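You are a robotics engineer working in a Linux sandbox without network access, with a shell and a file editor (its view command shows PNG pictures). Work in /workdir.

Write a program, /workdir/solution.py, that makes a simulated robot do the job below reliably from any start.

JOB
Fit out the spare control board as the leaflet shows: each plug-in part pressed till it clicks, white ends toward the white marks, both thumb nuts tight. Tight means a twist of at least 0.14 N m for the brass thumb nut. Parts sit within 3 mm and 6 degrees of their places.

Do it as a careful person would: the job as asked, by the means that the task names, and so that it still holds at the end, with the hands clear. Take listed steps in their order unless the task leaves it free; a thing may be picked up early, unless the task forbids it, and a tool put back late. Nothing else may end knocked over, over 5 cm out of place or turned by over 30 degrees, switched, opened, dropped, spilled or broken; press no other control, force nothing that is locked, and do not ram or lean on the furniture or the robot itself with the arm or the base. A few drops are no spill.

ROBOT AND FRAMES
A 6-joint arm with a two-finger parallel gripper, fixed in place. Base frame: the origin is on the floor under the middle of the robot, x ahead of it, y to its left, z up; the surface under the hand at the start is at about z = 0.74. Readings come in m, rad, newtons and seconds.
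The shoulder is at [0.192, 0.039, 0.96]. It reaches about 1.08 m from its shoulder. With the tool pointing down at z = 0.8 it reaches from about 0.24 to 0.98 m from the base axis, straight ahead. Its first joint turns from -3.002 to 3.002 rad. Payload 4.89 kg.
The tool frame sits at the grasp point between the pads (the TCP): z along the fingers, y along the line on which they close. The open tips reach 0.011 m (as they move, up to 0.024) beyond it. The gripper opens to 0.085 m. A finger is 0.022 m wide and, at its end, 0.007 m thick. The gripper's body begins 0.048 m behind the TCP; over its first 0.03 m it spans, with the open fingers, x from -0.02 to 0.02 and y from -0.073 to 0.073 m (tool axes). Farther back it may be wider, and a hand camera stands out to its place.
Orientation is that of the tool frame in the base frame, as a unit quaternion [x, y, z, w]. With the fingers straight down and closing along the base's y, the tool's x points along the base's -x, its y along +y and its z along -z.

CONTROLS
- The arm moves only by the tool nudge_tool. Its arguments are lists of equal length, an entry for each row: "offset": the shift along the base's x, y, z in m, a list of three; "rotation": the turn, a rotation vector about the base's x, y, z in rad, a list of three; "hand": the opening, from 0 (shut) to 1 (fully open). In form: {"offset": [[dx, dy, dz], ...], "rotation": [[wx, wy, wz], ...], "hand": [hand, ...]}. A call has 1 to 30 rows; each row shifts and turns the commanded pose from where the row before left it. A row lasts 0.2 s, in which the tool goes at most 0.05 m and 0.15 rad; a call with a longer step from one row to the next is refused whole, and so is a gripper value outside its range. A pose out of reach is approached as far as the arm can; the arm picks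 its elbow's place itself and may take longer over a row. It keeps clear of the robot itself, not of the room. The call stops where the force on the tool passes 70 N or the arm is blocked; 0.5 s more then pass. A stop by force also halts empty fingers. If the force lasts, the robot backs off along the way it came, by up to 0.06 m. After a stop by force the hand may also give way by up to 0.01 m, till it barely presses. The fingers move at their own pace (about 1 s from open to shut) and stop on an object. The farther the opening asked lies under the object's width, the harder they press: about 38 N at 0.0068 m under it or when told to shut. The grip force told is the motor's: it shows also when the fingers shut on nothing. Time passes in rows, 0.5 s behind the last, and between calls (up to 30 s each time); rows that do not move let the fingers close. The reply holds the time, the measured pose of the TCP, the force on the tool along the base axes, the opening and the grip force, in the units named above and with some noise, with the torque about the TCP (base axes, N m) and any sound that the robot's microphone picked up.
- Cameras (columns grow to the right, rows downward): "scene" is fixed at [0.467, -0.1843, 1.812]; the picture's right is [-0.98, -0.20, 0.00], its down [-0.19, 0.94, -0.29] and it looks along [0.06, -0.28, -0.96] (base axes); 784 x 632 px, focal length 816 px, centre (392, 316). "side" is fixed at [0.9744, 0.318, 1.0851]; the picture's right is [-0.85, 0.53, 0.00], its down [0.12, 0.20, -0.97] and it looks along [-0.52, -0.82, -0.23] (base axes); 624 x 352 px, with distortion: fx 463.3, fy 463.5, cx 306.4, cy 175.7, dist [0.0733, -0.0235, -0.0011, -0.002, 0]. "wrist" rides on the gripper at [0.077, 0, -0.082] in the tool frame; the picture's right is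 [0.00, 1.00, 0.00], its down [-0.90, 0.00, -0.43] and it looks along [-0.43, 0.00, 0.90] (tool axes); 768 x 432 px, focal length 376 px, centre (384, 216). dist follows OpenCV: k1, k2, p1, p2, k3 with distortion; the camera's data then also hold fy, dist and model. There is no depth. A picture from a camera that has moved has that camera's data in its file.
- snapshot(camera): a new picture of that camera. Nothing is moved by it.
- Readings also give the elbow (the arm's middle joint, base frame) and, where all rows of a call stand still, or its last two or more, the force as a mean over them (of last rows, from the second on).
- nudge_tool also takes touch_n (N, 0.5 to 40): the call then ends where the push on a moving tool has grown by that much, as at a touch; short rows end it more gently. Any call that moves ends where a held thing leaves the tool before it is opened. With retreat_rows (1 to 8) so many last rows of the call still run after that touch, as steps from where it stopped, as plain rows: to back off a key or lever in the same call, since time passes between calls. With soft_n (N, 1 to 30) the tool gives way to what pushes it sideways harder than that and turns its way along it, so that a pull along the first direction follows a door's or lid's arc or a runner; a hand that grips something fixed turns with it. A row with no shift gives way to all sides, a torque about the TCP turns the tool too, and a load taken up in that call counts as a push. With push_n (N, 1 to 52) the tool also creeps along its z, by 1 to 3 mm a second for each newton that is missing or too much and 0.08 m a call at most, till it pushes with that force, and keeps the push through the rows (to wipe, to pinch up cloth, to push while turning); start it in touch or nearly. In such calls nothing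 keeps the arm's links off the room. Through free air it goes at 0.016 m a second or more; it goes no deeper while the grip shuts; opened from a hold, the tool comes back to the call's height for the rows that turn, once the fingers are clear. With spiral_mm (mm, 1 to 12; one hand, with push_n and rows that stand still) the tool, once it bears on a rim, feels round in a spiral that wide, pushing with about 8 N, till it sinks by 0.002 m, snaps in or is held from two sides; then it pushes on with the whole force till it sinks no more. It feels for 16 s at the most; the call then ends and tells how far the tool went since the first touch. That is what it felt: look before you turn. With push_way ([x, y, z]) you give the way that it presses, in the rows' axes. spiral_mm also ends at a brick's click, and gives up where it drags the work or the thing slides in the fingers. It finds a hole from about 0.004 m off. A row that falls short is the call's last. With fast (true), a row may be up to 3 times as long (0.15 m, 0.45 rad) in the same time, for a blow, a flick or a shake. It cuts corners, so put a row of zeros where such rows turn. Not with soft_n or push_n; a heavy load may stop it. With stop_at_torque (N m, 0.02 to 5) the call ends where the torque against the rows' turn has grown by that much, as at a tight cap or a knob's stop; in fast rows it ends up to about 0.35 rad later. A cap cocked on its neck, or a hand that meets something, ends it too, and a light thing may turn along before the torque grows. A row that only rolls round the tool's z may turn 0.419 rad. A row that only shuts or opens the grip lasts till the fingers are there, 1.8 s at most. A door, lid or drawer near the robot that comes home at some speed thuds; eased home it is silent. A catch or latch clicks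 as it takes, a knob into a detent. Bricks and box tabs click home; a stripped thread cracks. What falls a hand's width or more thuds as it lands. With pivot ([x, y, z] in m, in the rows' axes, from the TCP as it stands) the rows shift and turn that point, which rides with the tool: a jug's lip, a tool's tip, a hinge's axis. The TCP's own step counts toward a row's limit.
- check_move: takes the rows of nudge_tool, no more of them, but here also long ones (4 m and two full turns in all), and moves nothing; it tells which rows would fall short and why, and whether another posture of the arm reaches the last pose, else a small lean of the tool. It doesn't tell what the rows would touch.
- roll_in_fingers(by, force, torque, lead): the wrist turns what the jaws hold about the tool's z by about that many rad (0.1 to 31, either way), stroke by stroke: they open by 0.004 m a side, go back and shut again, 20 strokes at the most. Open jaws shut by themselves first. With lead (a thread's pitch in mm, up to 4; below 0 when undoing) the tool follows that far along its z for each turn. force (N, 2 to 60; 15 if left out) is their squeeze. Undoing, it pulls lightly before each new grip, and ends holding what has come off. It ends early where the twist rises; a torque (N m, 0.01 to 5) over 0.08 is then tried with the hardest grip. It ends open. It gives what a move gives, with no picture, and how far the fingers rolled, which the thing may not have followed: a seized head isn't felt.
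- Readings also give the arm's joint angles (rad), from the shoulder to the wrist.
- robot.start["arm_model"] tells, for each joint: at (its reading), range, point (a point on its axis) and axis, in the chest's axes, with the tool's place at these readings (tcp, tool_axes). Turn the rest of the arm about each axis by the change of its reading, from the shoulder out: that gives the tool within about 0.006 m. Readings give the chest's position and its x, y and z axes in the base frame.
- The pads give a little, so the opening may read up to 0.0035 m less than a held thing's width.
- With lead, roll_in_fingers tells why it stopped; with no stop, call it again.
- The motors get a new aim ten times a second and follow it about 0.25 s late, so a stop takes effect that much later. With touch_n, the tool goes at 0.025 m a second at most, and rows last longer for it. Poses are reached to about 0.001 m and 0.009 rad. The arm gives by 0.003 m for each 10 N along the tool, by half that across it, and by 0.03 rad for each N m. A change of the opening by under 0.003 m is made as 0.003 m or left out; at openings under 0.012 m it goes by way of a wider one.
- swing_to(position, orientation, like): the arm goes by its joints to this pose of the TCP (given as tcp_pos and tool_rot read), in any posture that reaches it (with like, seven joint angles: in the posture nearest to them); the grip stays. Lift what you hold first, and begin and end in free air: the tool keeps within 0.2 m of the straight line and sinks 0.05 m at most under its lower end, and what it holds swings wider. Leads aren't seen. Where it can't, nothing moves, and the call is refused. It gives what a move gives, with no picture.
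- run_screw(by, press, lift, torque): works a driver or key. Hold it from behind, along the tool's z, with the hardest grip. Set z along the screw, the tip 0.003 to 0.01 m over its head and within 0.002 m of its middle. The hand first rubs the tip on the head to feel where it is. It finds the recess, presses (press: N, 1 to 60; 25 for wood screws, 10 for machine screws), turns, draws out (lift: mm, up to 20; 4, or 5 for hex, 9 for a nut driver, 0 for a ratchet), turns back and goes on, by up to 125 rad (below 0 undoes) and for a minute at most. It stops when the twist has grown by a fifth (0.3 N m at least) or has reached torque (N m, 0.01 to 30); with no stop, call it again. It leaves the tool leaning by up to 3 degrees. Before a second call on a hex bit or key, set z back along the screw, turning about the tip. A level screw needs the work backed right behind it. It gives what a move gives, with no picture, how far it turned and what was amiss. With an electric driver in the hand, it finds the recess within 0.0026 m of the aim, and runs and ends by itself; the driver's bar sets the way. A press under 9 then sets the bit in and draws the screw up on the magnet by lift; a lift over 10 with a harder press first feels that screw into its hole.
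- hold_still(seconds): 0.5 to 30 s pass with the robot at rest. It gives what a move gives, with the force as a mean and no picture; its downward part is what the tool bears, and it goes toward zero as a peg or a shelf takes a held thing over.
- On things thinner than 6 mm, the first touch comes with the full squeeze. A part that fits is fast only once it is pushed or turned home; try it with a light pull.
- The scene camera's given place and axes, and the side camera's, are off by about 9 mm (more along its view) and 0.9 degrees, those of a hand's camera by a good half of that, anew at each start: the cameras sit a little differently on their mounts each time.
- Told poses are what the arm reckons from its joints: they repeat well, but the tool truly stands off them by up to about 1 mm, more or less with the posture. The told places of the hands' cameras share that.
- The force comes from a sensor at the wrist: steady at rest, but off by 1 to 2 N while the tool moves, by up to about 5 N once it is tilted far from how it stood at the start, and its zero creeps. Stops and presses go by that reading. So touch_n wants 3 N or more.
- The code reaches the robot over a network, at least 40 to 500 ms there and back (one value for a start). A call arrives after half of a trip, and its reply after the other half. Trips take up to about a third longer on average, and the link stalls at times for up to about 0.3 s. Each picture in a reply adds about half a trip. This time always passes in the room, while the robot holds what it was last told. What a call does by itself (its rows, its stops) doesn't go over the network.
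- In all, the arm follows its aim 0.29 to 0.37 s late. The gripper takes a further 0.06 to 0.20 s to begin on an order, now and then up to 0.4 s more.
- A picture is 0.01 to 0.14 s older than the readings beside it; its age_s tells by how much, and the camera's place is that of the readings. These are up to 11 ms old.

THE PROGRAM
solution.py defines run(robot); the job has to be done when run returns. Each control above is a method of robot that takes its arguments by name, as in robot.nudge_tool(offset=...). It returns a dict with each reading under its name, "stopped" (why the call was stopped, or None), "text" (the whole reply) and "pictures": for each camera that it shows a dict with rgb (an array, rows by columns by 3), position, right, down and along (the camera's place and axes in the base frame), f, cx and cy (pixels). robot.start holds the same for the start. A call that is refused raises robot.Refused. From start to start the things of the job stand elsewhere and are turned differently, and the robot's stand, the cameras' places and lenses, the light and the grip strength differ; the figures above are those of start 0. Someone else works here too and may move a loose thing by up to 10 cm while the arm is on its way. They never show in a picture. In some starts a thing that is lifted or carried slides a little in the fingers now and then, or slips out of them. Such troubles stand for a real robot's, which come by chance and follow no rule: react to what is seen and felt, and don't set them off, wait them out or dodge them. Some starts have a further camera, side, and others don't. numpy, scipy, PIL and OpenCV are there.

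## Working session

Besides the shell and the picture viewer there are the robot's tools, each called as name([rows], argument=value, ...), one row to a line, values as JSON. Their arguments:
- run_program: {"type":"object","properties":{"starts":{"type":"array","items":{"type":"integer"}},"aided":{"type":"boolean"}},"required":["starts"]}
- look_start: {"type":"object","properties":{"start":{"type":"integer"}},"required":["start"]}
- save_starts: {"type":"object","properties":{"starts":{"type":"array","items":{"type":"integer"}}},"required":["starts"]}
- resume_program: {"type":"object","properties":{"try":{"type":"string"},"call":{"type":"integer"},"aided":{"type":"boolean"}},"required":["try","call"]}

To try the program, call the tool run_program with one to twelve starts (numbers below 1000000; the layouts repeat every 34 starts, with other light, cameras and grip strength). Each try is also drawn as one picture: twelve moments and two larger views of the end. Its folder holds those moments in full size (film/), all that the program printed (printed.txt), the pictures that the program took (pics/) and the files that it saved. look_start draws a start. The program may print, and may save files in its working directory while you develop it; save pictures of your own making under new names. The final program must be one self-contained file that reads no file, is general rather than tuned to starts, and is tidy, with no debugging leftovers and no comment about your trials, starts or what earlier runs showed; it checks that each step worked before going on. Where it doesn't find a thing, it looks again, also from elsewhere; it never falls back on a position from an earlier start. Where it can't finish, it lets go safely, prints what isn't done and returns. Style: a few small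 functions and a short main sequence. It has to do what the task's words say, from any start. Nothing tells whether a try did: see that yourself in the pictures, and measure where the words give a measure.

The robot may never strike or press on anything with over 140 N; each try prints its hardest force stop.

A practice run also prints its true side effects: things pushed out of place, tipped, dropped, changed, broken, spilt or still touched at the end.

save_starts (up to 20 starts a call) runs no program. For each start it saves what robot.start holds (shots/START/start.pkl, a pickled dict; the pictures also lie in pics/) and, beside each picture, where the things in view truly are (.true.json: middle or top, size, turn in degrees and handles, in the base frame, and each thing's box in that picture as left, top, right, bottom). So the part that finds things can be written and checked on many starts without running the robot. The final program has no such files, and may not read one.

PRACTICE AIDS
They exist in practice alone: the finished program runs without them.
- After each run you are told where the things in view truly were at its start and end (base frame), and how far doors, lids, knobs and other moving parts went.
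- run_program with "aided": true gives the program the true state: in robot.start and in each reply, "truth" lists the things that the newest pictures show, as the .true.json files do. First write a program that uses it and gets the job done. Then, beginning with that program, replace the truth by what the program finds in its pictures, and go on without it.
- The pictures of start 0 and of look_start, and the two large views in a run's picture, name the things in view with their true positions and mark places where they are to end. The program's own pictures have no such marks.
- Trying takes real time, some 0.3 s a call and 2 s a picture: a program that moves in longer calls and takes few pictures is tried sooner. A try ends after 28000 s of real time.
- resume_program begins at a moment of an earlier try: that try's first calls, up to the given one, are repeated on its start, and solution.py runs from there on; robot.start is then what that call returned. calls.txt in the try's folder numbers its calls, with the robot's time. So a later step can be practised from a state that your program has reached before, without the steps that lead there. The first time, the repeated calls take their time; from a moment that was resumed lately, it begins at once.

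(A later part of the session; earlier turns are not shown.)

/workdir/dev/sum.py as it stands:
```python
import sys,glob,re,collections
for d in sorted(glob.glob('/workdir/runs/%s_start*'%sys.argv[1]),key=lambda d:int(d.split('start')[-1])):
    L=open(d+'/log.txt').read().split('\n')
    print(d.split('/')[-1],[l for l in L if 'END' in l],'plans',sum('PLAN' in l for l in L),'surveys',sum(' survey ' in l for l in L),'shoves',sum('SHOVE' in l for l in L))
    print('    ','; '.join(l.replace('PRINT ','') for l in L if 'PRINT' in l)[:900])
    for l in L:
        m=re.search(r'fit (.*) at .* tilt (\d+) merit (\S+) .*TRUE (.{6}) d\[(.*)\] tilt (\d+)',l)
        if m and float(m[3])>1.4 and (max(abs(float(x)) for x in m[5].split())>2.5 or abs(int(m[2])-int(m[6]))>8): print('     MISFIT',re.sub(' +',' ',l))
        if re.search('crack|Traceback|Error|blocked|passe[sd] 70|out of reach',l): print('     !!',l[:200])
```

run_program(starts=[143,145,146,148,150,152,153,154,157,159,163,167], aided=true)

```text
start 143: the program ran to its end; ended at 2110 s after 757 calls; force stops 0; side effects: none; picture: runs/037_start143/film.png
truly, at the start (base frame, m): vented hood middle [0.581, 0.038, 0.767], turned -6.0 degrees; stepper driver middle [0.876, 0.565, 0.748], turned 179.0 degrees; stepper driver middle [0.623, 0.639, 0.748], turned 107.0 degrees; stepper driver middle [0.443, 0.51, 0.748], turned -121.0 degrees; stepper driver middle [0.52, 0.36, 0.748], turned -15.0 degrees; processor module middle [0.482, 0.614, 0.748], turned -64.0 degrees; orange relay middle [0.702, 0.436, 0.752], turned 92.0 degrees; orange relay middle [0.464, 0.256, 0.748], turned 88.0 degrees; red fuse middle [0.778, 0.2, 0.742], turned -148.0 degrees; blue fuse middle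 [0.751, 0.036, 0.742], turned -36.0 degrees; yellow fuse middle [0.783, 0.325, 0.742], turned -171.0 degrees; brass thumb nut middle [0.754, 0.28, 0.747], turned -43.0 degrees; brass thumb nut middle [0.46, 0.176, 0.747], turned -104.0 degrees; module holder middle [0.652, 0.53, 0.747], turned -90.0 degrees
truly, at the end (base frame, m): vented hood middle [0.699, 0.29, 0.789], turned -90.0 degrees; stepper driver middle [0.699, 0.233, 0.768], turned -90.0 degrees; stepper driver middle [0.699, 0.347, 0.768], turned -90.0 degrees; stepper driver middle [0.699, 0.271, 0.768], turned -90.0 degrees; stepper driver middle [0.699, 0.309, 0.768], turned -90.0 degrees; processor module middle [0.623, 0.37, 0.764], turned -90.0 degrees; orange relay middle [0.623, 0.312, 0.769], turned 90.0 degrees; orange relay middle [0.623, 0.272, 0.769], turned -90.0 degrees; red fuse middle [0.623, 0.234, 0.764], turned -90.0 degrees; blue fuse middle [0.623, 0.207, 0.764], turned -90.0 degrees; yellow fuse middle [0.623, 0.18, 0.764], turned -90.0 degrees; brass thumb nut middle [0.699, 0.385, 0.803], turned 97.0 degrees; brass thumb nut middle [0.699, 0.195, 0.803], turned -105.0 degrees; fuse and hood holder middle [0.583, 0.067, 0.756], turned -96.0 degrees; control board leaflet middle [0.918, 0.311, 0.873], turned -90.0 degrees; module holder middle [0.652, 0.53, 0.747], turned -90.0 degrees
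truly, parts that move: light switch rocker turns from -7 (shut) to 7 (open) degrees: 7 at the start, 7 to 7 on the way, 7 at the end
The board is fitted out.

start 145: the program ran to its end; ended at 1805 s after 683 calls; force stops 0; side effects: none; picture: runs/037_start145/film.png
truly, at the start (base frame, m): vented hood middle [0.48, 0.553, 0.767], turned 44.0 degrees; stepper driver middle [0.36, 0.824, 0.748], turned 22.0 degrees; stepper driver middle [0.256, 0.939, 0.748], turned 60.0 degrees; stepper driver middle [0.068, 0.721, 0.748], turned -180.0 degrees; stepper driver middle [0.419, 0.732, 0.748], turned -44.0 degrees; processor module middle [-0.102, 0.811, 0.748], turned 32.0 degrees; orange relay middle [-0.021, 0.76, 0.748], turned 146.0 degrees; orange relay middle [0.102, 0.629, 0.748], turned -28.0 degrees; red fuse middle [0.166, 0.676, 0.742], turned -2.0 degrees; blue fuse middle [0.32, 0.527, 0.742], turned -154.0 degrees; yellow fuse middle [0.181, 0.455, 0.742], turned 24.0 degrees; brass thumb nut middle [0.432, 0.675, 0.747], turned 162.0 degrees; brass thumb nut middle [0.264, 0.72, 0.759], turned 10.0 degrees; fuse and hood holder middle [0.46, 0.573, 0.756], turned -46.0 degrees; bar towel middle [0.711, 0.481, 0.76], its own corners [[0.6, 0.535, 0.741], [0.712, 0.54, 0.741], [0.769, 0.414, 0.741], [0.653, 0.373, 0.743]], 27% lying open
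truly, at the end (base frame, m): vented hood middle [0.289, 0.77, 0.789], turned -45.0 degrees; stepper driver middle [0.276, 0.784, 0.768], turned -45.0 degrees; stepper driver middle [0.329, 0.73, 0.768], turned -46.0 degrees; stepper driver middle [0.249, 0.81, 0.768], turned -45.0 degrees; stepper driver middle [0.303, 0.756, 0.768], turned -45.0 degrees; processor module middle [0.179, 0.773, 0.763], turned -45.0 degrees; orange relay middle [0.248, 0.703, 0.769], turned 135.0 degrees; orange relay middle [0.22, 0.732, 0.769], turned 134.0 degrees; red fuse middle [0.275, 0.677, 0.764], turned -45.0 degrees; blue fuse middle [0.294, 0.658, 0.764], turned -45.0 degrees; yellow fuse middle [0.313, 0.639, 0.764], turned -45.0 degrees; brass thumb nut middle [0.222, 0.837, 0.803], turned 56.0 degrees; brass thumb nut middle [0.356, 0.703, 0.803], turned -54.0 degrees; fuse and hood holder middle [0.46, 0.573, 0.756], turned -46.0 degrees; control board leaflet middle [0.461, 0.929, 0.873], turned -45.0 degrees; module holder middle [0.086, 0.907, 0.747], turned -45.0 degrees
truly, parts that move: light switch rocker turns from -7 (shut) to 7 (open) degrees: 7 at the start, 7 to 7 on the way, 7 at the end
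The board is fitted out.

start 146: the program ran to its end; ended at 2440 s after 935 calls; force stops 0; side effects: none; picture: runs/037_start146/film.png
truly, at the start (base frame, m): vented hood middle [0.738, -0.575, 0.767], turned -3.0 degrees; stepper driver middle [0.858, 0.005, 0.748], turned -30.0 degrees; stepper driver middle [0.611, -0.116, 0.748], turned 141.0 degrees; stepper driver middle [0.865, 0.106, 0.748], turned -109.0 degrees; stepper driver middle [0.499, -0.177, 0.748], turned 35.0 degrees; processor module middle [0.791, -0.12, 0.756], turned -169.0 degrees; orange relay middle [0.54, -0.052, 0.748], turned 139.0 degrees; orange relay middle [0.488, -0.285, 0.748], turned 145.0 degrees; red fuse middle [0.577, -0.279, 0.742], turned -145.0 degrees; blue fuse middle [0.462, -0.396, 0.742], turned 17.0 degrees; yellow fuse middle [0.839, -0.194, 0.742], turned 24.0 degrees; brass thumb nut middle [0.807, -0.245, 0.747], turned 20.0 degrees; brass thumb nut middle [0.708, -0.167, 0.759], turned -20.0 degrees; module holder middle [0.702, -0.02, 0.747], turned -90.0 degrees
truly, at the end (base frame, m): vented hood middle [0.749, -0.26, 0.789], turned -90.0 degrees; stepper driver middle [0.749, -0.279, 0.768], turned -89.0 degrees; stepper driver middle [0.749, -0.241, 0.768], turned -89.0 degrees; stepper driver middle [0.749, -0.317, 0.768], turned -89.0 degrees; stepper driver middle [0.748, -0.203, 0.769], turned -89.0 degrees; processor module middle [0.673, -0.18, 0.763], turned -90.0 degrees; orange relay middle [0.672, -0.238, 0.77], turned -89.0 degrees; orange relay middle [0.673, -0.277, 0.769], turned 91.0 degrees; red fuse middle [0.673, -0.316, 0.764], turned -90.0 degrees; blue fuse middle [0.673, -0.343, 0.764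], turned -89.0 degrees; yellow fuse middle [0.673, -0.37, 0.764], turned -90.0 degrees; brass thumb nut middle [0.749, -0.165, 0.803], turned 78.0 degrees; brass thumb nut middle [0.749, -0.355, 0.803], turned 63.0 degrees; control board leaflet middle [0.979, -0.271, 0.873], turned -90.0 degrees; fuse and hood holder middle [0.74, -0.546, 0.756], turned -93.0 degrees; module holder middle [0.702, -0.02, 0.747], turned -90.0 degrees
truly, parts that move: light switch rocker turns from -7 (shut) to 7 (open) degrees: 7 at the start, 7 to 7 on the way, 7 at the end
The board is fitted out.

start 148: the program ran to its end; ended at 1818 s after 700 calls; force stops 0; side effects: none; picture: runs/037_start148/film.png
truly, at the start (base frame, m): vented hood middle [0.588, -0.05, 0.767], turned -1.0 degrees; stepper driver middle [0.645, 0.386, 0.748], turned -140.0 degrees; stepper driver middle [0.418, 0.447, 0.748], turned 166.0 degrees; stepper driver middle [0.434, 0.382, 0.748], turned 0.0 degrees; stepper driver middle [0.473, 0.214, 0.748], turned 141.0 degrees; processor module middle [0.452, 0.138, 0.748], turned 152.0 degrees; orange relay middle [0.438, 0.329, 0.748], turned 113.0 degrees; orange relay middle [0.536, 0.576, 0.748], turned -63.0 degrees; red fuse middle [0.779, -0.001, 0.742], turned -57.0 degrees; blue fuse middle [0.699, 0.137, 0.747], turned 9.0 degrees; yellow fuse middle [0.402, 0.053, 0.742], turned -6.0 degrees; brass thumb nut middle [0.61, 0.155, 0.759], turned 144.0 degrees; brass thumb nut middle [0.596, 0.29, 0.759], turned 94.0 degrees; fuse and hood holder middle [0.589, -0.021, 0.756], turned -91.0 degrees; bar towel middle [0.743, -0.262, 0.76], its own corners [[0.703, -0.145, 0.741], [0.785, -0.221, 0.741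], [0.737, -0.351, 0.741], [0.626, -0.298, 0.743]], 27% lying open
truly, at the end (base frame, m): vented hood middle [0.649, 0.24, 0.789], turned -90.0 degrees; stepper driver middle [0.649, 0.259, 0.768], turned -90.0 degrees; stepper driver middle [0.649, 0.298, 0.768], turned -89.0 degrees; stepper driver middle [0.649, 0.183, 0.768], turned -90.0 degrees; stepper driver middle [0.649, 0.221, 0.768], turned -90.0 degrees; processor module middle [0.573, 0.32, 0.763], turned -90.0 degrees; orange relay middle [0.573, 0.262, 0.769], turned 91.0 degrees; orange relay middle [0.573, 0.222, 0.769], turned 90.0 degrees; red fuse middle [0.573, 0.184, 0.764], turned -90.0 degrees; blue fuse middle [0.573, 0.157, 0.764], turned -90.0 degrees; yellow fuse middle [0.573, 0.13, 0.764], turned -90.0 degrees; brass thumb nut middle [0.649, 0.335, 0.803], turned -60.0 degrees; brass thumb nut middle [0.649, 0.145, 0.803], turned 67.0 degrees; fuse and hood holder middle [0.589, -0.021, 0.756], turned -91.0 degrees; control board leaflet middle [0.845, 0.299, 0.873], turned -89.0 degrees; module holder middle [0.602, 0.48, 0.747], turned -90.0 degrees
truly, parts that move: light switch rocker turns from -7 (shut) to 7 (open) degrees: 7 at the start, 7 to 7 on the way, 7 at the end
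The board is fitted out.

start 150: the program ran to its end; ended at 2378 s after 869 calls; force stops 0; side effects: none; picture: runs/037_start150/film.png
truly, at the start (base frame, m): vented hood middle [0.428, 0.389, 0.767], turned 22.0 degrees; stepper driver middle [0.226, 0.951, 0.748], turned 32.0 degrees; stepper driver middle [0.274, 0.816, 0.748], turned 178.0 degrees; stepper driver middle [0.208, 0.837, 0.748], turned 103.0 degrees; stepper driver middle [0.152, 0.627, 0.748], turned -118.0 degrees; processor module middle [-0.038, 0.931, 0.748], turned 54.0 degrees; orange relay middle [0.072, 0.581, 0.748], turned -21.0 degrees; orange relay middle [0.034, 0.928, 0.748], turned 120.0 degrees; red fuse middle [0.207, 0.498, 0.742], turned -46.0 degrees; blue fuse middle [0.173, 0.574, 0.742], turned -25.0 degrees; yellow fuse middle [0.315, 0.739, 0.751], turned 45.0 degrees; brass thumb nut middle [0.303, 0.616, 0.759], turned -84.0 degrees; brass thumb nut middle [0.394, 0.582, 0.747], turned -168.0 degrees; fuse and hood holder middle [0.417, 0.416, 0.756], turned -68.0 degrees; bar towel middle [0.711, 0.411, 0.76], its own corners [[0.6, 0.465, 0.741], [0.712, 0.469, 0.741], [0.769, 0.343, 0.741], [0.653, 0.302, 0.743]], 27% lying open
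truly, at the end (base frame, m): vented hood middle [0.29, 0.7, 0.789], turned -45.0 degrees; stepper driver middle [0.33, 0.659, 0.768], turned -45.0 degrees; stepper driver middle [0.276, 0.713, 0.768], turned -46.0 degrees; stepper driver middle [0.302, 0.686, 0.768], turned -46.0 degrees; stepper driver middle [0.249, 0.739, 0.768], turned -45.0 degrees; processor module middle [0.179, 0.702, 0.763], turned -45.0 degrees; orange relay middle [0.22, 0.661, 0.769], turned 135.0 degrees; orange relay middle [0.248, 0.633, 0.769], turned 135.0 degrees; red fuse middle [0.275, 0.606, 0.764], turned 135.0 degrees; blue fuse middle [0.294, 0.587, 0.764], turned -45.0 degrees; yellow fuse middle [0.313, 0.568, 0.764], turned -45.0 degrees; brass thumb nut middle [0.356, 0.632, 0.803], turned 110.0 degrees; brass thumb nut middle [0.222, 0.767, 0.803], turned -150.0 degrees; control board leaflet middle [0.468, 0.828, 0.873], turned -46.0 degrees; fuse and hood holder middle [0.417, 0.416, 0.756], turned -68.0 degrees; module holder middle [0.086, 0.836, 0.747], turned -45.0 degrees
truly, parts that move: light switch rocker turns from -7 (shut) to 7 (open) degrees: 7 at the start, 7 to 7 on the way, 7 at the end
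The board is fitted out.

start 152: the program ran to its end; ended at 2371 s after 929 calls; force stops 0; side effects: none; picture: runs/037_start152/film.png
truly, at the start (base frame, m): vented hood middle [0.717, 0.124, 0.767], turned 0.0 degrees; stepper driver middle [0.711, 0.554, 0.749], turned 84.0 degrees; stepper driver middle [0.814, 0.56, 0.748], turned 155.0 degrees; stepper driver middle [0.635, 0.715, 0.748], turned 150.0 degrees; stepper driver middle [0.829, 0.408, 0.748], turned -128.0 degrees; processor module middle [0.814, 0.473, 0.75], turned 32.0 degrees; orange relay middle [0.507, 0.512, 0.748], turned 168.0 degrees; orange relay middle [0.816, 0.52, 0.748], turned 163.0 degrees; red fuse middle [0.604, 0.394, 0.742], turned -148.0 degrees; blue fuse middle [0.491, 0.195, 0.742], turned -140.0 degrees; yellow fuse middle [0.931, 0.129, 0.742], turned -168.0 degrees; brass thumb nut middle [0.701, 0.421, 0.759], turned 107.0 degrees; brass thumb nut middle [0.531, 0.313, 0.747], turned 95.0 degrees; fuse and hood holder middle [0.716, 0.153, 0.756], turned -90.0 degrees
truly, at the end (base frame, m): vented hood middle [0.749, 0.389, 0.789], turned -90.0 degrees; stepper driver middle [0.749, 0.447, 0.768], turned -90.0 degrees; stepper driver middle [0.749, 0.371, 0.768], turned -89.0 degrees; stepper driver middle [0.749, 0.333, 0.768], turned -90.0 degrees; stepper driver middle [0.749, 0.409, 0.768], turned -90.0 degrees; processor module middle [0.673, 0.47, 0.764], turned -90.0 degrees; orange relay middle [0.673, 0.372, 0.769], turned 90.0 degrees; orange relay middle [0.673, 0.412, 0.769], turned -90.0 degrees; red fuse middle [0.673, 0.334, 0.764], turned -90.0 degrees; blue fuse middle [0.673, 0.307, 0.764], turned -90.0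 degrees; yellow fuse middle [0.673, 0.28, 0.764], turned -90.0 degrees; brass thumb nut middle [0.749, 0.295, 0.803], turned 157.0 degrees; brass thumb nut middle [0.749, 0.485, 0.803], turned 38.0 degrees; fuse and hood holder middle [0.716, 0.153, 0.756], turned -90.0 degrees; control board leaflet middle [0.976, 0.398, 0.873], turned -88.0 degrees; module holder middle [0.702, 0.63, 0.747], turned -90.0 degrees
truly, parts that move: light switch rocker turns from -7 (shut) to 7 (open) degrees: 7 at the start, 7 to 7 on the way, 7 at the end
The board is fitted out.

start 153: the program ran to its end; ended at 2239 s after 764 calls; force stops 0; side effects: none; picture: runs/037_start153/film.png
truly, at the start (base frame, m): vented hood middle [0.54, -0.067, 0.767], turned 9.0 degrees; stepper driver middle [0.477, 0.375, 0.748], turned 99.0 degrees; stepper driver middle [0.437, 0.562, 0.748], turned 73.0 degrees; stepper driver middle [0.701, 0.166, 0.754], turned 1.0 degrees; stepper driver middle [0.448, 0.196, 0.748], turned 9.0 degrees; processor module middle [0.477, 0.302, 0.748], turned 48.0 degrees; orange relay middle [0.377, 0.264, 0.748], turned 142.0 degrees; orange relay middle [0.783, 0.542, 0.748], turned 5.0 degrees; red fuse middle [0.483, 0.121, 0.742], turned -177.0 degrees; blue fuse middle [0.728, 0.307, 0.742], turned -38.0 degrees; yellow fuse middle [0.357, 0.198, 0.742], turned 102.0 degrees; brass thumb nut middle [0.559, 0.088, 0.747], turned -67.0 degrees; brass thumb nut middle [0.597, 0.126, 0.759], turned 101.0 degrees; fuse and hood holder middle [0.536, -0.038, 0.756], turned -81.0 degrees; bar towel middle [0.743, -0.262, 0.76], its own corners [[0.703, -0.145, 0.741], [0.785, -0.221, 0.741], [0.737, -0.351, 0.741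], [0.626, -0.298, 0.743]], 27% lying open
truly, at the end (base frame, m): vented hood middle [0.649, 0.24, 0.789], turned 90.0 degrees; stepper driver middle [0.649, 0.297, 0.768], turned -90.0 degrees; stepper driver middle [0.649, 0.183, 0.769], turned -89.0 degrees; stepper driver middle [0.649, 0.26, 0.768], turned -90.0 degrees; stepper driver middle [0.649, 0.221, 0.768], turned -90.0 degrees; processor module middle [0.573, 0.32, 0.763], turned -90.0 degrees; orange relay middle [0.573, 0.262, 0.769], turned 90.0 degrees; orange relay middle [0.573, 0.222, 0.769], turned 90.0 degrees; red fuse middle [0.573, 0.184, 0.764], turned 90.0 degrees; blue fuse middle [0.573, 0.157, 0.764], turned -90.0 degrees; yellow fuse middle [0.573, 0.13, 0.764], turned -90.0 degrees; brass thumb nut middle [0.649, 0.335, 0.803], turned -121.0 degrees; brass thumb nut middle [0.649, 0.145, 0.803], turned 166.0 degrees; control board leaflet middle [0.862, 0.254, 0.873], turned -93.0 degrees; fuse and hood holder middle [0.536, -0.038, 0.756], turned -81.0 degrees; module holder middle [0.602, 0.48, 0.747], turned -90.0 degrees
truly, parts that move: light switch rocker turns from -7 (shut) to 7 (open) degrees: 7 at the start, 7 to 7 on the way, 7 at the end
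The board is fitted out.

start 154: the program ran to its end; ended at 1996 s after 796 calls; force stops 0; side effects: none; picture: runs/037_start154/film.png
truly, at the start (base frame, m): vented hood middle [0.753, 0.232, 0.767], turned 39.0 degrees; stepper driver middle [0.501, 0.703, 0.748], turned 25.0 degrees; stepper driver middle [0.493, 0.373, 0.754], turned -138.0 degrees; stepper driver middle [0.428, 0.805, 0.748], turned -31.0 degrees; stepper driver middle [0.35, 0.395, 0.748], turned 100.0 degrees; processor module middle [0.429, 0.351, 0.748], turned 167.0 degrees; orange relay middle [0.367, 0.491, 0.748], turned 163.0 degrees; orange relay middle [0.532, 0.651, 0.748], turned 56.0 degrees; red fuse middle [0.57, 0.617, 0.742], turned -69.0 degrees; blue fuse middle [0.586, 0.28, 0.742], turned -45.0 degrees; yellow fuse middle [0.521, 0.283, 0.742], turned -157.0 degrees; brass thumb nut middle [0.728, 0.46, 0.747], turned -7.0 degrees; brass thumb nut middle [0.6, 0.242, 0.747], turned -83.0 degrees; fuse and hood holder middle [0.735, 0.254, 0.756], turned -51.0 degrees
truly, at the end (base frame, m): vented hood middle [0.572, 0.486, 0.789], turned -45.0 degrees; stepper driver middle [0.559, 0.501, 0.768], turned -45.0 degrees; stepper driver middle [0.532, 0.528, 0.768], turned -45.0 degrees; stepper driver middle [0.612, 0.447, 0.768], turned -45.0 degrees; stepper driver middle [0.585, 0.474, 0.768], turned -45.0 degrees; processor module middle [0.462, 0.49, 0.763], turned -45.0 degrees; orange relay middle [0.502, 0.449, 0.769], turned -45.0 degrees; orange relay middle [0.531, 0.42, 0.77], turned 135.0 degrees; red fuse middle [0.558, 0.394, 0.764], turned -44.0 degrees; blue fuse middle [0.577, 0.375, 0.764], turned -45.0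 degrees; yellow fuse middle [0.596, 0.356, 0.764], turned -45.0 degrees; brass thumb nut middle [0.505, 0.554, 0.803], turned 61.0 degrees; brass thumb nut middle [0.639, 0.42, 0.803], turned 74.0 degrees; control board leaflet middle [0.735, 0.648, 0.873], turned -45.0 degrees; fuse and hood holder middle [0.735, 0.254, 0.756], turned -51.0 degrees; module holder middle [0.369, 0.624, 0.747], turned -45.0 degrees
truly, parts that move: light switch rocker turns from -7 (shut) to 7 (open) degrees: 7 at the start, 7 to 7 on the way, 7 at the end
The board is fitted out.

start 157: the program ran to its end; ended at 1969 s after 694 calls; force stops 0; side effects: none; picture: runs/037_start157/film.png
truly, at the start (base frame, m): vented hood middle [0.821, 0.315, 0.767], turned 46.0 degrees; stepper driver middle [0.459, 0.461, 0.748], turned -96.0 degrees; stepper driver middle [0.481, 0.881, 0.748], turned -98.0 degrees; stepper driver middle [0.403, 0.826, 0.748], turned -6.0 degrees; stepper driver middle [0.618, 0.729, 0.748], turned 71.0 degrees; processor module middle [0.385, 0.47, 0.748], turned -131.0 degrees; orange relay middle [0.295, 0.482, 0.748], turned -48.0 degrees; orange relay middle [0.603, 0.33, 0.748], turned 59.0 degrees; red fuse middle [0.488, 0.411, 0.742], turned 4.0 degrees; blue fuse middle [0.673, 0.219, 0.742], turned -169.0 degrees; yellow fuse middle [0.581, 0.253, 0.742], turned -29.0 degrees; brass thumb nut middle [0.703, 0.642, 0.747], turned 99.0 degrees; brass thumb nut middle [0.609, 0.552, 0.76], turned 149.0 degrees
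truly, at the end (base frame, m): vented hood middle [0.643, 0.558, 0.789], turned -45.0 degrees; stepper driver middle [0.602, 0.598, 0.768], turned -45.0 degrees; stepper driver middle [0.683, 0.518, 0.768], turned -45.0 degrees; stepper driver middle [0.656, 0.544, 0.768], turned -45.0 degrees; stepper driver middle [0.629, 0.571, 0.768], turned -44.0 degrees; processor module middle [0.532, 0.561, 0.764], turned -45.0 degrees; orange relay middle [0.601, 0.492, 0.769], turned 135.0 degrees; orange relay middle [0.573, 0.52, 0.769], turned 135.0 degrees; red fuse middle [0.629, 0.465, 0.764], turned -45.0 degrees; blue fuse middle [0.648, 0.446, 0.764], turned -45.0 degrees; yellow fuse middle [0.667, 0.427, 0.764], turned -45.0 degrees; brass thumb nut middle [0.576, 0.625, 0.803], turned 1.0 degrees; brass thumb nut middle [0.71, 0.491, 0.803], turned 68.0 degrees; control board leaflet middle [0.803, 0.718, 0.873], turned -45.0 degrees; fuse and hood holder middle [0.801, 0.335, 0.756], turned -44.0 degrees; module holder middle [0.44, 0.694, 0.747], turned -45.0 degrees
truly, parts that move: light switch rocker turns from -7 (shut) to 7 (open) degrees: 7 at the start, 7 to 7 on the way, 7 at the end
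The board is fitted out.

start 159: the program ran to its end; ended at 1956 s after 792 calls; force stops 0; side effects: none; picture: runs/037_start159/film.png
truly, at the start (base frame, m): vented hood middle [0.504, 0.398, 0.767], turned 54.0 degrees; stepper driver middle [0.2, 0.983, 0.748], turned -128.0 degrees; stepper driver middle [0.049, 0.631, 0.748], turned -146.0 degrees; stepper driver middle [-0.017, 0.803, 0.748], turned -82.0 degrees; stepper driver middle [0.272, 0.844, 0.748], turned 76.0 degrees; processor module middle [0.192, 0.505, 0.748], turned -159.0 degrees; orange relay middle [0.321, 0.746, 0.753], turned 44.0 degrees; orange relay middle [0.136, 0.555, 0.748], turned -136.0 degrees; red fuse middle [0.48, 0.646, 0.742], turned 149.0 degrees; blue fuse middle [0.412, 0.669, 0.742], turned -122.0 degrees; yellow fuse middle [0.394, 0.734, 0.742], turned -77.0 degrees; brass thumb nut middle [0.274, 0.442, 0.747], turned 126.0 degrees; brass thumb nut middle [0.239, 0.725, 0.759], turned 99.0 degrees; fuse and hood holder middle [0.48, 0.416, 0.756], turned -36.0 degrees; bar towel middle [0.746, 0.375, 0.76], its own corners [[0.635, 0.429, 0.741], [0.747, 0.434, 0.741], [0.805, 0.308, 0.741], [0.689, 0.267, 0.743]], 27% lying open
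truly, at the end (base frame, m): vented hood middle [0.325, 0.665, 0.789], turned -45.0 degrees; stepper driver middle [0.365, 0.623, 0.768], turned -45.0 degrees; stepper driver middle [0.338, 0.65, 0.768], turned -44.0 degrees; stepper driver middle [0.284, 0.704, 0.768], turned -45.0 degrees; stepper driver middle [0.311, 0.677, 0.768], turned -44.0 degrees; processor module middle [0.214, 0.667, 0.764], turned -45.0 degrees; orange relay middle [0.255, 0.626, 0.769], turned 135.0 degrees; orange relay middle [0.284, 0.598, 0.769], turned 135.0 degrees; red fuse middle [0.31, 0.571, 0.764], turned -45.0 degrees; blue fuse middle [0.33, 0.552, 0.764], turned 135.0 degrees; yellow fuse middle [0.349, 0.533, 0.764], turned -45.0 degrees; brass thumb nut middle [0.257, 0.731, 0.803], turned 2.0 degrees; brass thumb nut middle [0.392, 0.597, 0.803], turned 54.0 degrees; fuse and hood holder middle [0.48, 0.416, 0.756], turned -36.0 degrees; control board leaflet middle [0.492, 0.827, 0.873], turned -45.0 degrees; bar towel middle [0.746, 0.375, 0.76], its own corners [[0.635, 0.429, 0.741], [0.747, 0.434, 0.741], [0.805, 0.308, 0.741], [0.689, 0.267, 0.743]], 27% lying open
The board is fitted out.

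start 163: the program ran to its end; ended at 1977 s after 801 calls; force stops 0; side effects: none; picture: runs/037_start163/film.png
truly, at the start (base frame, m): vented hood middle [0.578, -0.001, 0.767], turned 4.0 degrees; stepper driver middle [0.805, 0.54, 0.748], turned 145.0 degrees; stepper driver middle [0.591, 0.661, 0.748], turned 140.0 degrees; stepper driver middle [0.501, 0.568, 0.748], turned -158.0 degrees; stepper driver middle [0.779, 0.395, 0.748], turned 104.0 degrees; processor module middle [0.608, 0.458, 0.748], turned 91.0 degrees; orange relay middle [0.796, 0.599, 0.748], turned -110.0 degrees; orange relay middle [0.842, 0.615, 0.748], turned -113.0 degrees; red fuse middle [0.459, 0.222, 0.742], turned 124.0 degrees; blue fuse middle [0.674, -0.086, 0.742], turned -143.0 degrees; yellow fuse middle [0.789, 0.304, 0.742], turned 114.0 degrees; brass thumb nut middle [0.671, 0.064, 0.761], turned 122.0 degrees; brass thumb nut middle [0.641, 0.193, 0.759], turned -6.0 degrees
truly, at the end (base frame, m): vented hood middle [0.699, 0.29, 0.789], turned -90.0 degrees; stepper driver middle [0.699, 0.271, 0.768], turned -91.0 degrees; stepper driver middle [0.699, 0.233, 0.768], turned -90.0 degrees; stepper driver middle [0.699, 0.347, 0.768], turned -91.0 degrees; stepper driver middle [0.699, 0.309, 0.768], turned -90.0 degrees; processor module middle [0.623, 0.37, 0.763], turned -90.0 degrees; orange relay middle [0.623, 0.312, 0.769], turned 90.0 degrees; orange relay middle [0.623, 0.272, 0.769], turned 90.0 degrees; red fuse middle [0.623, 0.234, 0.764], turned -90.0 degrees; blue fuse middle [0.623, 0.207, 0.764], turned -90.0 degrees; yellow fuse middle [0.623, 0.18, 0.764], turned -90.0 degrees; brass thumb nut middle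 [0.699, 0.195, 0.803], turned -35.0 degrees; brass thumb nut middle [0.699, 0.385, 0.803], turned -99.0 degrees; control board leaflet middle [0.926, 0.278, 0.873], turned -91.0 degrees; fuse and hood holder middle [0.576, 0.028, 0.756], turned -86.0 degrees; module holder middle [0.652, 0.53, 0.747], turned -90.0 degrees
truly, parts that move: light switch rocker turns from -7 (shut) to 7 (open) degrees: 7 at the start, 7 to 7 on the way, 7 at the end
The board is fitted out.

start 167: the program ran to its end; ended at 2052 s after 711 calls; force stops 0; side effects: none; picture: runs/037_start167/film.png
truly, at the start (base frame, m): vented hood middle [0.596, 0.02, 0.767], turned 0.0 degrees; stepper driver middle [0.73, 0.401, 0.748], turned 17.0 degrees; stepper driver middle [0.763, 0.565, 0.748], turned -81.0 degrees; stepper driver middle [0.715, 0.449, 0.748], turned -86.0 degrees; stepper driver middle [0.507, 0.383, 0.748], turned -179.0 degrees; processor module middle [0.736, 0.343, 0.748], turned 27.0 degrees; orange relay middle [0.705, 0.25, 0.753], turned -11.0 degrees; orange relay middle [0.455, 0.417, 0.748], turned -154.0 degrees; red fuse middle [0.725, 0.17, 0.742], turned -62.0 degrees; blue fuse middle [0.46, 0.228, 0.742], turned -154.0 degrees; yellow fuse middle [0.482, -0.084, 0.742], turned 127.0 degrees; brass thumb nut middle [0.61, 0.203, 0.759], turned -81.0 degrees; brass thumb nut middle [0.493, 0.345, 0.747], turned 105.0 degrees; fuse and hood holder middle [0.596, 0.049, 0.756], turned -90.0 degrees; bar towel middle [0.743, -0.212, 0.76], its own corners [[0.703, -0.095, 0.741], [0.785, -0.171, 0.741], [0.737, -0.301, 0.741], [0.626, -0.248, 0.743]], 27% lying open
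truly, at the end (base frame, m): vented hood middle [0.649, 0.29, 0.789], turned -90.0 degrees; stepper driver middle [0.649, 0.309, 0.768], turned -90.0 degrees; stepper driver middle [0.649, 0.233, 0.768], turned -90.0 degrees; stepper driver middle [0.649, 0.271, 0.768], turned -89.0 degrees; stepper driver middle [0.649, 0.347, 0.768], turned -90.0 degrees; processor module middle [0.573, 0.37, 0.763], turned -90.0 degrees; orange relay middle [0.573, 0.272, 0.769], turned 90.0 degrees; orange relay middle [0.573, 0.312, 0.769], turned 91.0 degrees; red fuse middle [0.573, 0.234, 0.764], turned -90.0 degrees; blue fuse middle [0.573, 0.207, 0.764], turned -90.0 degrees; yellow fuse middle [0.573, 0.18, 0.764], turned -90.0 degrees; brass thumb nut middle [0.649, 0.195, 0.803], turned -176.0 degrees; brass thumb nut middle [0.649, 0.385, 0.803], turned 0.0 degrees; control board leaflet middle [0.876, 0.29, 0.873], turned -90.0 degrees; fuse and hood holder middle [0.596, 0.049, 0.756], turned -90.0 degrees; module holder middle [0.602, 0.53, 0.747], turned -90.0 degrees
truly, parts that move: light switch rocker turns from -7 (shut) to 7 (open) degrees: 7 at the start, 7 to 7 on the way, 7 at the end
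The board is fitted out.
```

```bash
cd /workdir && python3 dev/sum.py 037; grep -h "roll_in" runs/037_start*/log.txt | sed 's/^\[[0-9]*\] *//' | cut -c1-260 | sed 's/[0-9.]\+/N/g' | sed 's/F \[.*//' | sort | uniq -c | sort -rn | head
```

```text
037_start143 ['[757] END cpu 161 real 1352 rss 468'] plans 30 surveys 2 shoves 1
     [278] stepper driver: it has slid in the fingers; [639] thumb nut: it was lost on the way; [757] The board is fitted out.
037_start145 ['[683] END cpu 149 real 1205 rss 481'] plans 24 surveys 1 shoves 0
     [683] The board is fitted out.
037_start146 ['[935] END cpu 152 real 1520 rss 472'] plans 26 surveys 1 shoves 0
     [373] processor: it did not click; [756] yellow fuse: it does not find its socket; [935] The board is fitted out.
037_start148 ['[700] END cpu 147 real 1188 rss 476'] plans 25 surveys 1 shoves 0
     [700] The board is fitted out.
037_start150 ['[869] END cpu 177 real 1463 rss 468'] plans 33 surveys 4 shoves 1
     [232] stepper driver: it was lost on the way; [302] stepper driver: it was lost on the way; [562] red fuse: it was lost on the way; [589] red fuse: the jaws did not close on it squarely; [605] red fuse: the jaws did not close on it squarely; [869] The board is fitted out.
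037_start152 ['[929] END cpu 184 real 1493 rss 479'] plans 28 surveys 6 shoves 0
     [227] stepper driver: it was lost on the way; [445] processor: it was lost on the way; [929] The board is fitted out.
037_start153 ['[764] END cpu 149 real 1394 rss 479'] plans 26 surveys 2 shoves 0
     [143] thumb nut: it was lost on the way; [454] red fuse: it was lost on the way; [481] red fuse: the jaws did not close on it squarely; [764] The board is fitted out.
037_start154 ['[796] END cpu 161 real 1369 rss 468'] plans 26 surveys 4 shoves 0
     [191] stepper driver: it was lost on the way; [281] stepper driver: it was lost on the way; [539] red fuse: it was lost on the way; [568] red fuse: it was lost on the way; [796] The board is fitted out.
     !! [22]     nudge_tool out of reach, approached as far as the arm can: row 6 (row 6: the arm would meet the robot's body F [-0.2 -0.9  0.9] w 85.2
     !! [24]     nudge_tool out of reach, approached as far as the arm can: row 2 (row 2: the arm would meet the robot's body F [-0.5 -0.5 -0.1] w 85.2
037_start157 ['[694] END cpu 148 real 1263 rss 474'] plans 23 surveys 2 shoves 0
     [430] processor: it did not click; [694] The board is fitted out.
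037_start159 ['[792] END cpu 156 real 1331 rss 468'] plans 27 surveys 1 shoves 0
     [523] red fuse: it did not click; [792] The board is fitted out.
     !! [25]     nudge_tool out of reach, approached as far as the arm can: row 5 (row 5: the arm would meet the robot's body F [-1.5 -0.9  0. ] w 85.3
     !! [27]     nudge_tool out of reach, approached as far as the arm can: row 2 (row 2: the arm would meet the robot's body F [-2.1 -1.3  0. ] w 85.3
     MISFIT [100] fit thumb nut at [-104.4 -39.4 20.4] tilt 90 merit 1.75 off 28 TRUE brass d[-1.4 -1.5 -1.5] tilt 0
037_start163 ['[801] END cpu 164 real 1339 rss 469'] plans 26 surveys 3 shoves 0
     [439] relay: it was lost on the way; [801] The board is fitted out.
037_start167 ['[711] END cpu 159 real 1330 rss 466'] plans 26 surveys 2 shoves 0
     [518] red fuse: it does not lie where it did; [711] The board is fitted out.
     51 roll_in_fingers fingers rolled: N|strokes: N 
     24 roll_in_fingers fingers rolled: N|strokes: N|stopped: the twist at the wrist rose to the torque asked for 
```

```bash
cd /workdir && for s in 143 150 152 153 154 163; do echo == $s; grep -B9 "lost on the way" runs/037_start$s/log.txt | grep -E "PLAN|PINCH|grip w|nudge_tool|PRINT" | cut -c1-230; done
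```

```text
== 143
[621]     nudge_tool stopped in row 16: touch F [-0.5 -0.6  0.3] w 43.9
[630] PLAN thumb nut [ 9. 97.  6.] tilt 0 pick +0 w22+12 -> +0 +12 rest0 [ -10. -200.] tip [-6.  0.  3.]
[637]   grip w 21.6 F [-0.1 -0.5  0.1]
[639]     nudge_tool heard: thud|stopped in row 16: the held thing left the tool F [-0.2 -0.7 -0.1] w 0.0
[639] PRINT thumb nut: it was lost on the way
== 150
[213]     nudge_tool stopped in row 13: touch F [ 0.  -0.3  1.2] w 22.8
[222] PLAN stepper driver [-328. -259.    8.] tilt 95 pick +65 w23+12 -> -29 +12 rest0 [-330. -260.] tip [1.8 0.  6.6]
[228]     nudge_tool stopped in row 8: touch F [-1.5  1.9 -0.2] w 34.8
[230]   grip w 22.8 F [-1.3  1.6 -1.5]
[232]     nudge_tool stopped in row 12: the held thing left the tool F [ 0.  -0.3 -1.1] w 0.0
[232] PRINT stepper driver: it was lost on the way
[284]     nudge_tool stopped in row 10: touch F [ 0.3 -0.8  0.4] w 22.8
[293] PLAN stepper driver [-329. -261.    8.] tilt 96 pick +66 w23+12 -> -29 +12 rest0 [-330. -260.] tip [1.8 0.  6.6]
[300]   grip w 22.8 F [0.7 1.4 5.2]
[302]     nudge_tool stopped in row 25: the held thing left the tool F [ 0.7 -1.3  0.2] w 0.0
[302] PRINT stepper driver: it was lost on the way
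[547]     nudge_tool the tool went since the first touch: [-0.0001, 0.0001, -0.0051]|heard: snap|stopped in row 10: it sank and bears again, or is held from two sides F [-0.1 -1.2  2.9] w 20.4
[551] PLAN red fuse [  86. -157.    2.] tilt 86 pick +66 w19+12 -> -20 +12 SEAT [ 56. -34.] tip [-8.5 -0.  10.8]
[558]     nudge_tool stopped in row 7: touch F [-1.4  2.   1. ] w 31.9
[560]   grip w 19.2 F [-1.5  1.7  2. ]
[562]     nudge_tool stopped in row 16: the held thing left the tool F [ 1.1 -0.5  0.5] w 0.0
[562] PRINT red fuse: it was lost on the way
== 152
[209]     nudge_tool stopped in row 9: touch F [1.8 0.7 2.2] w 22.7
[218] PLAN stepper driver [-249. -280.   13.] tilt 0 pick +0 w23+12 -> +0 +12 SEAT [-57.  42.] tip [ 0.  -0.   7.9]
[225]   grip w 22.7 F [-0.1  0.1  0.8]
[227]     nudge_tool stopped in row 7: the held thing left the tool F [0.1 0.1 0.3] w 0.0
[227] PRINT stepper driver: it was lost on the way
[432]     nudge_tool the tool went since the first touch: [-0.0005, -0.0009, -0.0049]|heard: snap|stopped in row 10: it sank and bears again, or is held from two sides F [0.7 1.1 1.5] w 22.7
[436] PLAN processor [-83. 108.  10.] tilt 65 pick +5 w49+12 -> +4 +12 rest65 [  76. -276.] tip [-4.3  0.   5. ]
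[443]   grip w 48.6 F [-0.2  0.8  0.5]
[445]     nudge_tool heard: thud|stopped in row 11: the held thing left the tool F [0.  0.7 0.2] w 10.5
[445] PRINT processor: it was lost on the way
== 153
[134] PLAN thumb nut [115. -10.  17.] tilt 0 pick +0 w22+12 -> +0 +12 rest0 [-150. -270.] tip [-0.  -0.   4.5]
[141]   grip w 21.6 F [ 0.1 -0.1  0.9]
[143]     nudge_tool stopped in row 17: the held thing left the tool F [0.4 0.2 0.9] w 0.0
[143] PRINT thumb nut: it was lost on the way
[440]     nudge_tool the tool went since the first touch: [-0.0004, -0.0014, -0.0026]|heard: snap|stopped in row 10: it sank and bears again, or is held from two sides F [1.2 0.3 2.4] w 20.4
[444] PLAN red fuse [ 119. -124.    2.] tilt 87 pick +47 w19+12 -> -40 +12 SEAT [ 56. -34.] tip [-6.3  0.  10. ]
[450]     nudge_tool stopped in row 7: touch F [-0.6 -0.8  0.7] w 32.4
[452]   grip w 19.2 F [-0.3 -0.7  0.5]
[454]     nudge_tool stopped in row 4: the held thing left the tool F [ 0.5 -0.9 -1.3] w 0.0
[454] PRINT red fuse: it was lost on the way
== 154
[181] PLAN stepper driver [  59. -189.    8.] tilt 96 pick -36 w23+12 -> +59 +12 rest0 [ 210. -260.] tip [-1.5 -0.  11.9]
[187]     nudge_tool stopped in row 8: touch F [-1.6  0.1  0.4] w 34.5
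[189]   grip w 22.8 F [-1.9 -0.4 -0.3]
[191]     nudge_tool stopped in row 16: the held thing left the tool F [-1.2  0.3  1.6] w 15.3
[191] PRINT stepper driver: it was lost on the way
[261]     nudge_tool stopped in row 9: touch F [-1.1 -0.1  0.3] w 22.8
[271] PLAN stepper driver [-291. -239.    8.] tilt 95 pick +65 w23+12 -> -29 +12 rest0 [-290. -240.] tip [ 1.8 -0.   6.6]
[277]     nudge_tool stopped in row 8: touch F [-1.   2.1  2.1] w 35.1
[279]   grip w 22.8 F [-1.8  2.4  1.9]
[281]     nudge_tool stopped in row 6: the held thing left the tool F [-1.1  1.7  1.1] w 0.0
[281] PRINT stepper driver: it was lost on the way
[525]     nudge_tool the tool went since the first touch: [-0.0006, -0.0007, -0.002]|heard: snap|stopped in row 10: it sank and bears again, or is held from two sides F [-0.2 -1.3  0.8] w 20.4
[529] PLAN red fuse [-93. 132.   2.] tilt 86 pick -3 w19+12 -> -3 +12 rest87 [ -29. -200.] tip [ 1.5 -0.  21.6]
[535]     nudge_tool stopped in row 8: touch F [-1.3 -0.6  1.5] w 32.4
[537]   grip w 19.2 F [-1.  -0.5  0.6]
[539]     nudge_tool stopped in row 15: the held thing left the tool F [-1.4 -0.3  0.5] w 0.0
[539] PRINT red fuse: it was lost on the way
[558] PLAN red fuse [ -43. -146.    2.] tilt 87 pick -3 w19+12 -> -3 +12 rest87 [ -29. -200.] tip [ 1.5 -0.  20.5]
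[564]     nudge_tool stopped in row 8: touch F [-1.3 -0.6  0.4] w 30.9
[566]   grip w 19.2 F [-1.3 -0.8 -0.1]
[568]     nudge_tool stopped in row 6: the held thing left the tool F [-1.6 -0.3  0.6] w 0.0
[568] PRINT red fuse: it was lost on the way
== 163
[425]     nudge_tool the tool went since the first touch: [-0.001, -0.0007, -0.0047]|heard: snap|stopped in row 10: it sank and bears again, or is held from two sides F [1.4 0.1 2.3] w 49.0
[429] PLAN relay [-311.  135.    8.] tilt 89 pick -10 w20+12 -> -10 +12 rest89 [-204. -240.] tip [ 4.4  0.  17.8]
[435]     nudge_tool stopped in row 9: touch F [0.2 0.6 1.1] w 32.0
[437]   grip w 20.5 F [ 0.5 -0.3  0.4]
[439]     nudge_tool stopped in row 24: the held thing left the tool F [-0.1  0.2  0.7] w 0.0
[439] PRINT relay: it was lost on the way
```

```bash
cd /workdir && grep -B16 "did not click\|does not find" runs/037_start146/log.txt runs/037_start157/log.txt runs/037_start159/log.txt | cut -d- -f2- | cut -c1-250 | grep -v "  fit"; sed -n 1,14p runs/037_start154/log.txt | cut -c1-250
```

```text
[347]   track 0.0 shift [0. 0. 0.] TRUE steppe d[-1.1 -1.   0.3] tilt 1
[347]   seat shift [ 0.2 -0.4  0. ]
[350]   close_in True miss [-0.9  0.1  0. ] 0.5 deg
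[351]     nudge_tool the tool went since the first touch: [-0.0011, -0.0005, -0.0053]|heard: snap|stopped in row 10: it sank and bears again, or is held from two sides F [-1.2 -0.6  2.5] w 22.9
[351]    press_home at [ 0.5 -0.7 -0.8]
[355]   track 0.9 shift [ 0.2 -0.9  0. ] TRUE steppe d[-0.4 -0.6 -0.2] tilt 1
[355] PLAN processor [-139.   85.   15.] tilt 30 pick +30 w21+12 -> +0 +12 SEAT [-80. -34.] tip [-0.   0.   7.9]
[358]   track 0.7 shift [-0.4 -0.7  0. ] TRUE proces d[-0.9  0.6  0.7] tilt 26
[362]   close_in True miss [0.1 0.9 0.3] 0.7 deg
[363]   grip w 20.7 F [-1.6 -1.1 -1.1]
[367]   track 0.4 shift [ 0.  -0.4  0.2] TRUE proces d[-0.7 -1.   1.8] tilt 7
[367]   seat shift [-0.6 -0.   0. ]
[370]   close_in True miss [ 0.2 -0.5 -0.6] 0.5 deg
[371]     nudge_tool the tool went since the first touch: [0.0002, 0.0008, -0.0006]|stopped in row 10: it sank and bears again, or is held from two sides F [ 0.2 -0.4  0.6] w 20.7
[372]     nudge_tool the tool went since the first touch: [0.0, -0.0001, -0.0001]|stopped in row 10: it sank and bears again, or is held from two sides F [-0.5 -0.5  1.3] w 20.7
[373]     nudge_tool the tool went since the first touch: [0.0, -0.0002, 0.0]|stopped in row 10: it sank and bears again, or is held from two sides F [-0.4 -0.3  0.4] w 20.7
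runs/037_start146/log.txt:[373] PRINT processor: it did not click
-
[730]   press 13 sank 0.1
[733]     nudge_tool stopped in row 4: touch F [-0.1  0.4  1.1] w 19.2
[734]   press 8 sank 0.1
[735]   press 13 sank 0.0
[738]     nudge_tool stopped in row 5: touch F [0.1 0.8 0.6] w 19.2
[739]   press 8 sank 0.1
[740]   press 13 sank 0.2
[743]     nudge_tool stopped in row 5: touch F [-0.1  0.6  1.7] w 19.2
[744]   press 8 sank 0.1
[745]   press 13 sank 0.1
[748]     nudge_tool stopped in row 4: touch F [-0.4  4.6  2.3] w 19.2
[749]   press 8 sank 1.0
[750]   press 13 sank 0.2
[753]     nudge_tool stopped in row 5: touch F [0.6 0.5 1.5] w 19.2
[754]   press 8 sank 0.1
[755]   press 13 sank 0.0
runs/037_start146/log.txt:[756] PRINT yellow fuse: it does not find its socket
-
[406]   track 0.2 shift [-0.2  0.  -0.1] TRUE steppe d[-0.3  1.2 -0.5] tilt 0
[406]   seat shift [-0.2  0.2  0. ]
[409]   close_in True miss [-0.7 -0.2  0.2] 0.5 deg
[410]     nudge_tool the tool went since the first touch: [-0.0012, -0.0001, -0.0056]|heard: snap|stopped in row 10: it sank and bears again, or is held from two sides F [0.5 2.3 3.3] w 22.8
[410]    press_home at [-1.6 -1.1  1.1]
[414]   track 0.6 shift [-0.3 -0.6 -0.2] TRUE steppe d[-1.3  1.4  0.4] tilt 1
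[414] PLAN processor [-120. -203.    8.] tilt 0 pick +0 w49+12 -> +0 +12 SEAT [-80. -34.] tip [-0.  -0.   7.9]
[416]   track 0.5 shift [ 0.2 -0.4 -0.2] TRUE proces d[-0.5  0.8 -0.6] tilt 0
[420]   close_in True miss [ 0.3  0.5 -0.2] 0.4 deg
[421]   grip w 48.9 F [-0.7  0.2  0.9]
[424]   track 0.0 shift [ 0. -0. -0.] TRUE proces d[-1.8  0.4 -1. ] tilt 0
[424]   seat shift [-0.4  0.2  0. ]
[427]   close_in True miss [ 0.5 -0.3 -0.2] 0.3 deg
[428]     nudge_tool the tool went since the first touch: [0.0008, -0.0007, -0.0023]|stopped in row 10: it sank and bears again, or is held from two sides F [-0.4  0.4  2.7] w 48.9
[429]     nudge_tool the tool went since the first touch: [-0.0005, -0.0003, -0.0003]|stopped in row 10: it sank and bears again, or is held from two sides F [0.7 1.1 1.3] w 48.9
[430]     nudge_tool the tool went since the first touch: [-0.0002, -0.0005, -0.0011]|stopped in row 10: it sank and bears again, or is held from two sides F [0.6 0.6 1.3] w 48.9
runs/037_start157/log.txt:[430] PRINT processor: it did not click
-
[493]     nudge_tool stopped in row 10: touch F [-0.1  0.3  1. ] w 19.2
[502] PLAN red fuse [  -9. -199.    2.] tilt 86 pick +66 w19+12 -> -20 +12 SEAT [ 56. -34.] tip [ 8.5  0.  10.8]
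[504]   track 0.3 shift [ 0.1 -0.2  0.2] TRUE red fu d[-0.4  0.2 -0.7] tilt 87
[507]   close_in True miss [-0.3 -0.2 -0.1] 0.3 deg
[508]     nudge_tool stopped in row 7: touch F [-1.7 -2.   0.6] w 31.2
[510]   grip w 19.2 F [-1.2 -1.3  0. ]
[513]   track 0.3 shift [ 0.2 -0.  -0.2] TRUE red fu d[ 0.2  0.2 -0. ] tilt 0
[513]   seat shift [ 0.1 -0.1  0. ]
[516]   close_in True miss [-0.6 -0.8  0.1] 0.4 deg
[518]     nudge_tool stopped in row 3: touch F [-1.   0.7  0.2] w 19.2
[519]   press 8 sank 2.1
[520]   press 13 sank 0.1
[521]   press 17 sank 0.1
[522]   press 22 sank 0.3
[523]   press 30 sank 1.6
runs/037_start159/log.txt:[523] PRINT red fuse: it did not click
[19] cal True base [ -59.6 -707.9 -739.9] fingers [-0.  -0.3  0.2] mount [ 2.  -3.9  8. ] cpu 6
[22]     nudge_tool out of reach, approached as far as the arm can: row 6 (row 6: the arm would meet the robot's body F [-0.2 -0.9  0.9] w 85.2
[24]     nudge_tool out of reach, approached as far as the arm can: row 2 (row 2: the arm would meet the robot's body F [-0.5 -0.5 -0.1] w 85.2
[49]   survey 15 0
[55] fixtures [([1.0, 177.0], 0), ([-240.0, -4.0], 0), ([280.0, -7.0], -6)] cpu 39
[55] cloths [(array([395.,  26.,   0.]), array([589., 218.,  80.]))]
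[61]   fit hood at [308.6 -10.7  27.7] tilt 0 merit 2.88 off 31 TRUE vented d[-0.6 -0.4 -0.4] tilt 0
[67]   fit processor at [  -5.2 -155.2    8. ] tilt 0 merit 4.03 off 9 TRUE proces d[ 0.  -0.8 -0.1] tilt 0
[73]   fit relay at [-144.8  129.5    8.5] tilt 89 merit 3.58 off 2 TRUE orange d[ 0.4 -0.4 -1. ] tilt 90
[80]   fit relay at [-148.2  -99.9    8.5] tilt 89 merit 3.65 off 3 TRUE orange d[ 0.1 -0.9 -0.8] tilt 90
[86]   fit thumb nut at [128.9 133.1   6.8] tilt 0 merit 4.60 off 1 TRUE brass  d[ 0.3 -0.6  0.2] tilt 0
[92]   fit thumb nut at [ 193.  -111.7    5.9] tilt 0 merit 4.21 off 2 TRUE brass  d[-0.2 -0.6  1.3] tilt 0
[98]   fit red fuse at [-93.1 131.7   2.2] tilt 86 merit 3.67 off 6 TRUE red fu d[-0.4  0.1 -0.6] tilt 87
[104]   fit blue fuse at [156.3 -94.4   2.2] tilt 87 merit 3.73 off 5 TRUE blue f d[-0.3 -0.9 -0.1] tilt 87
```

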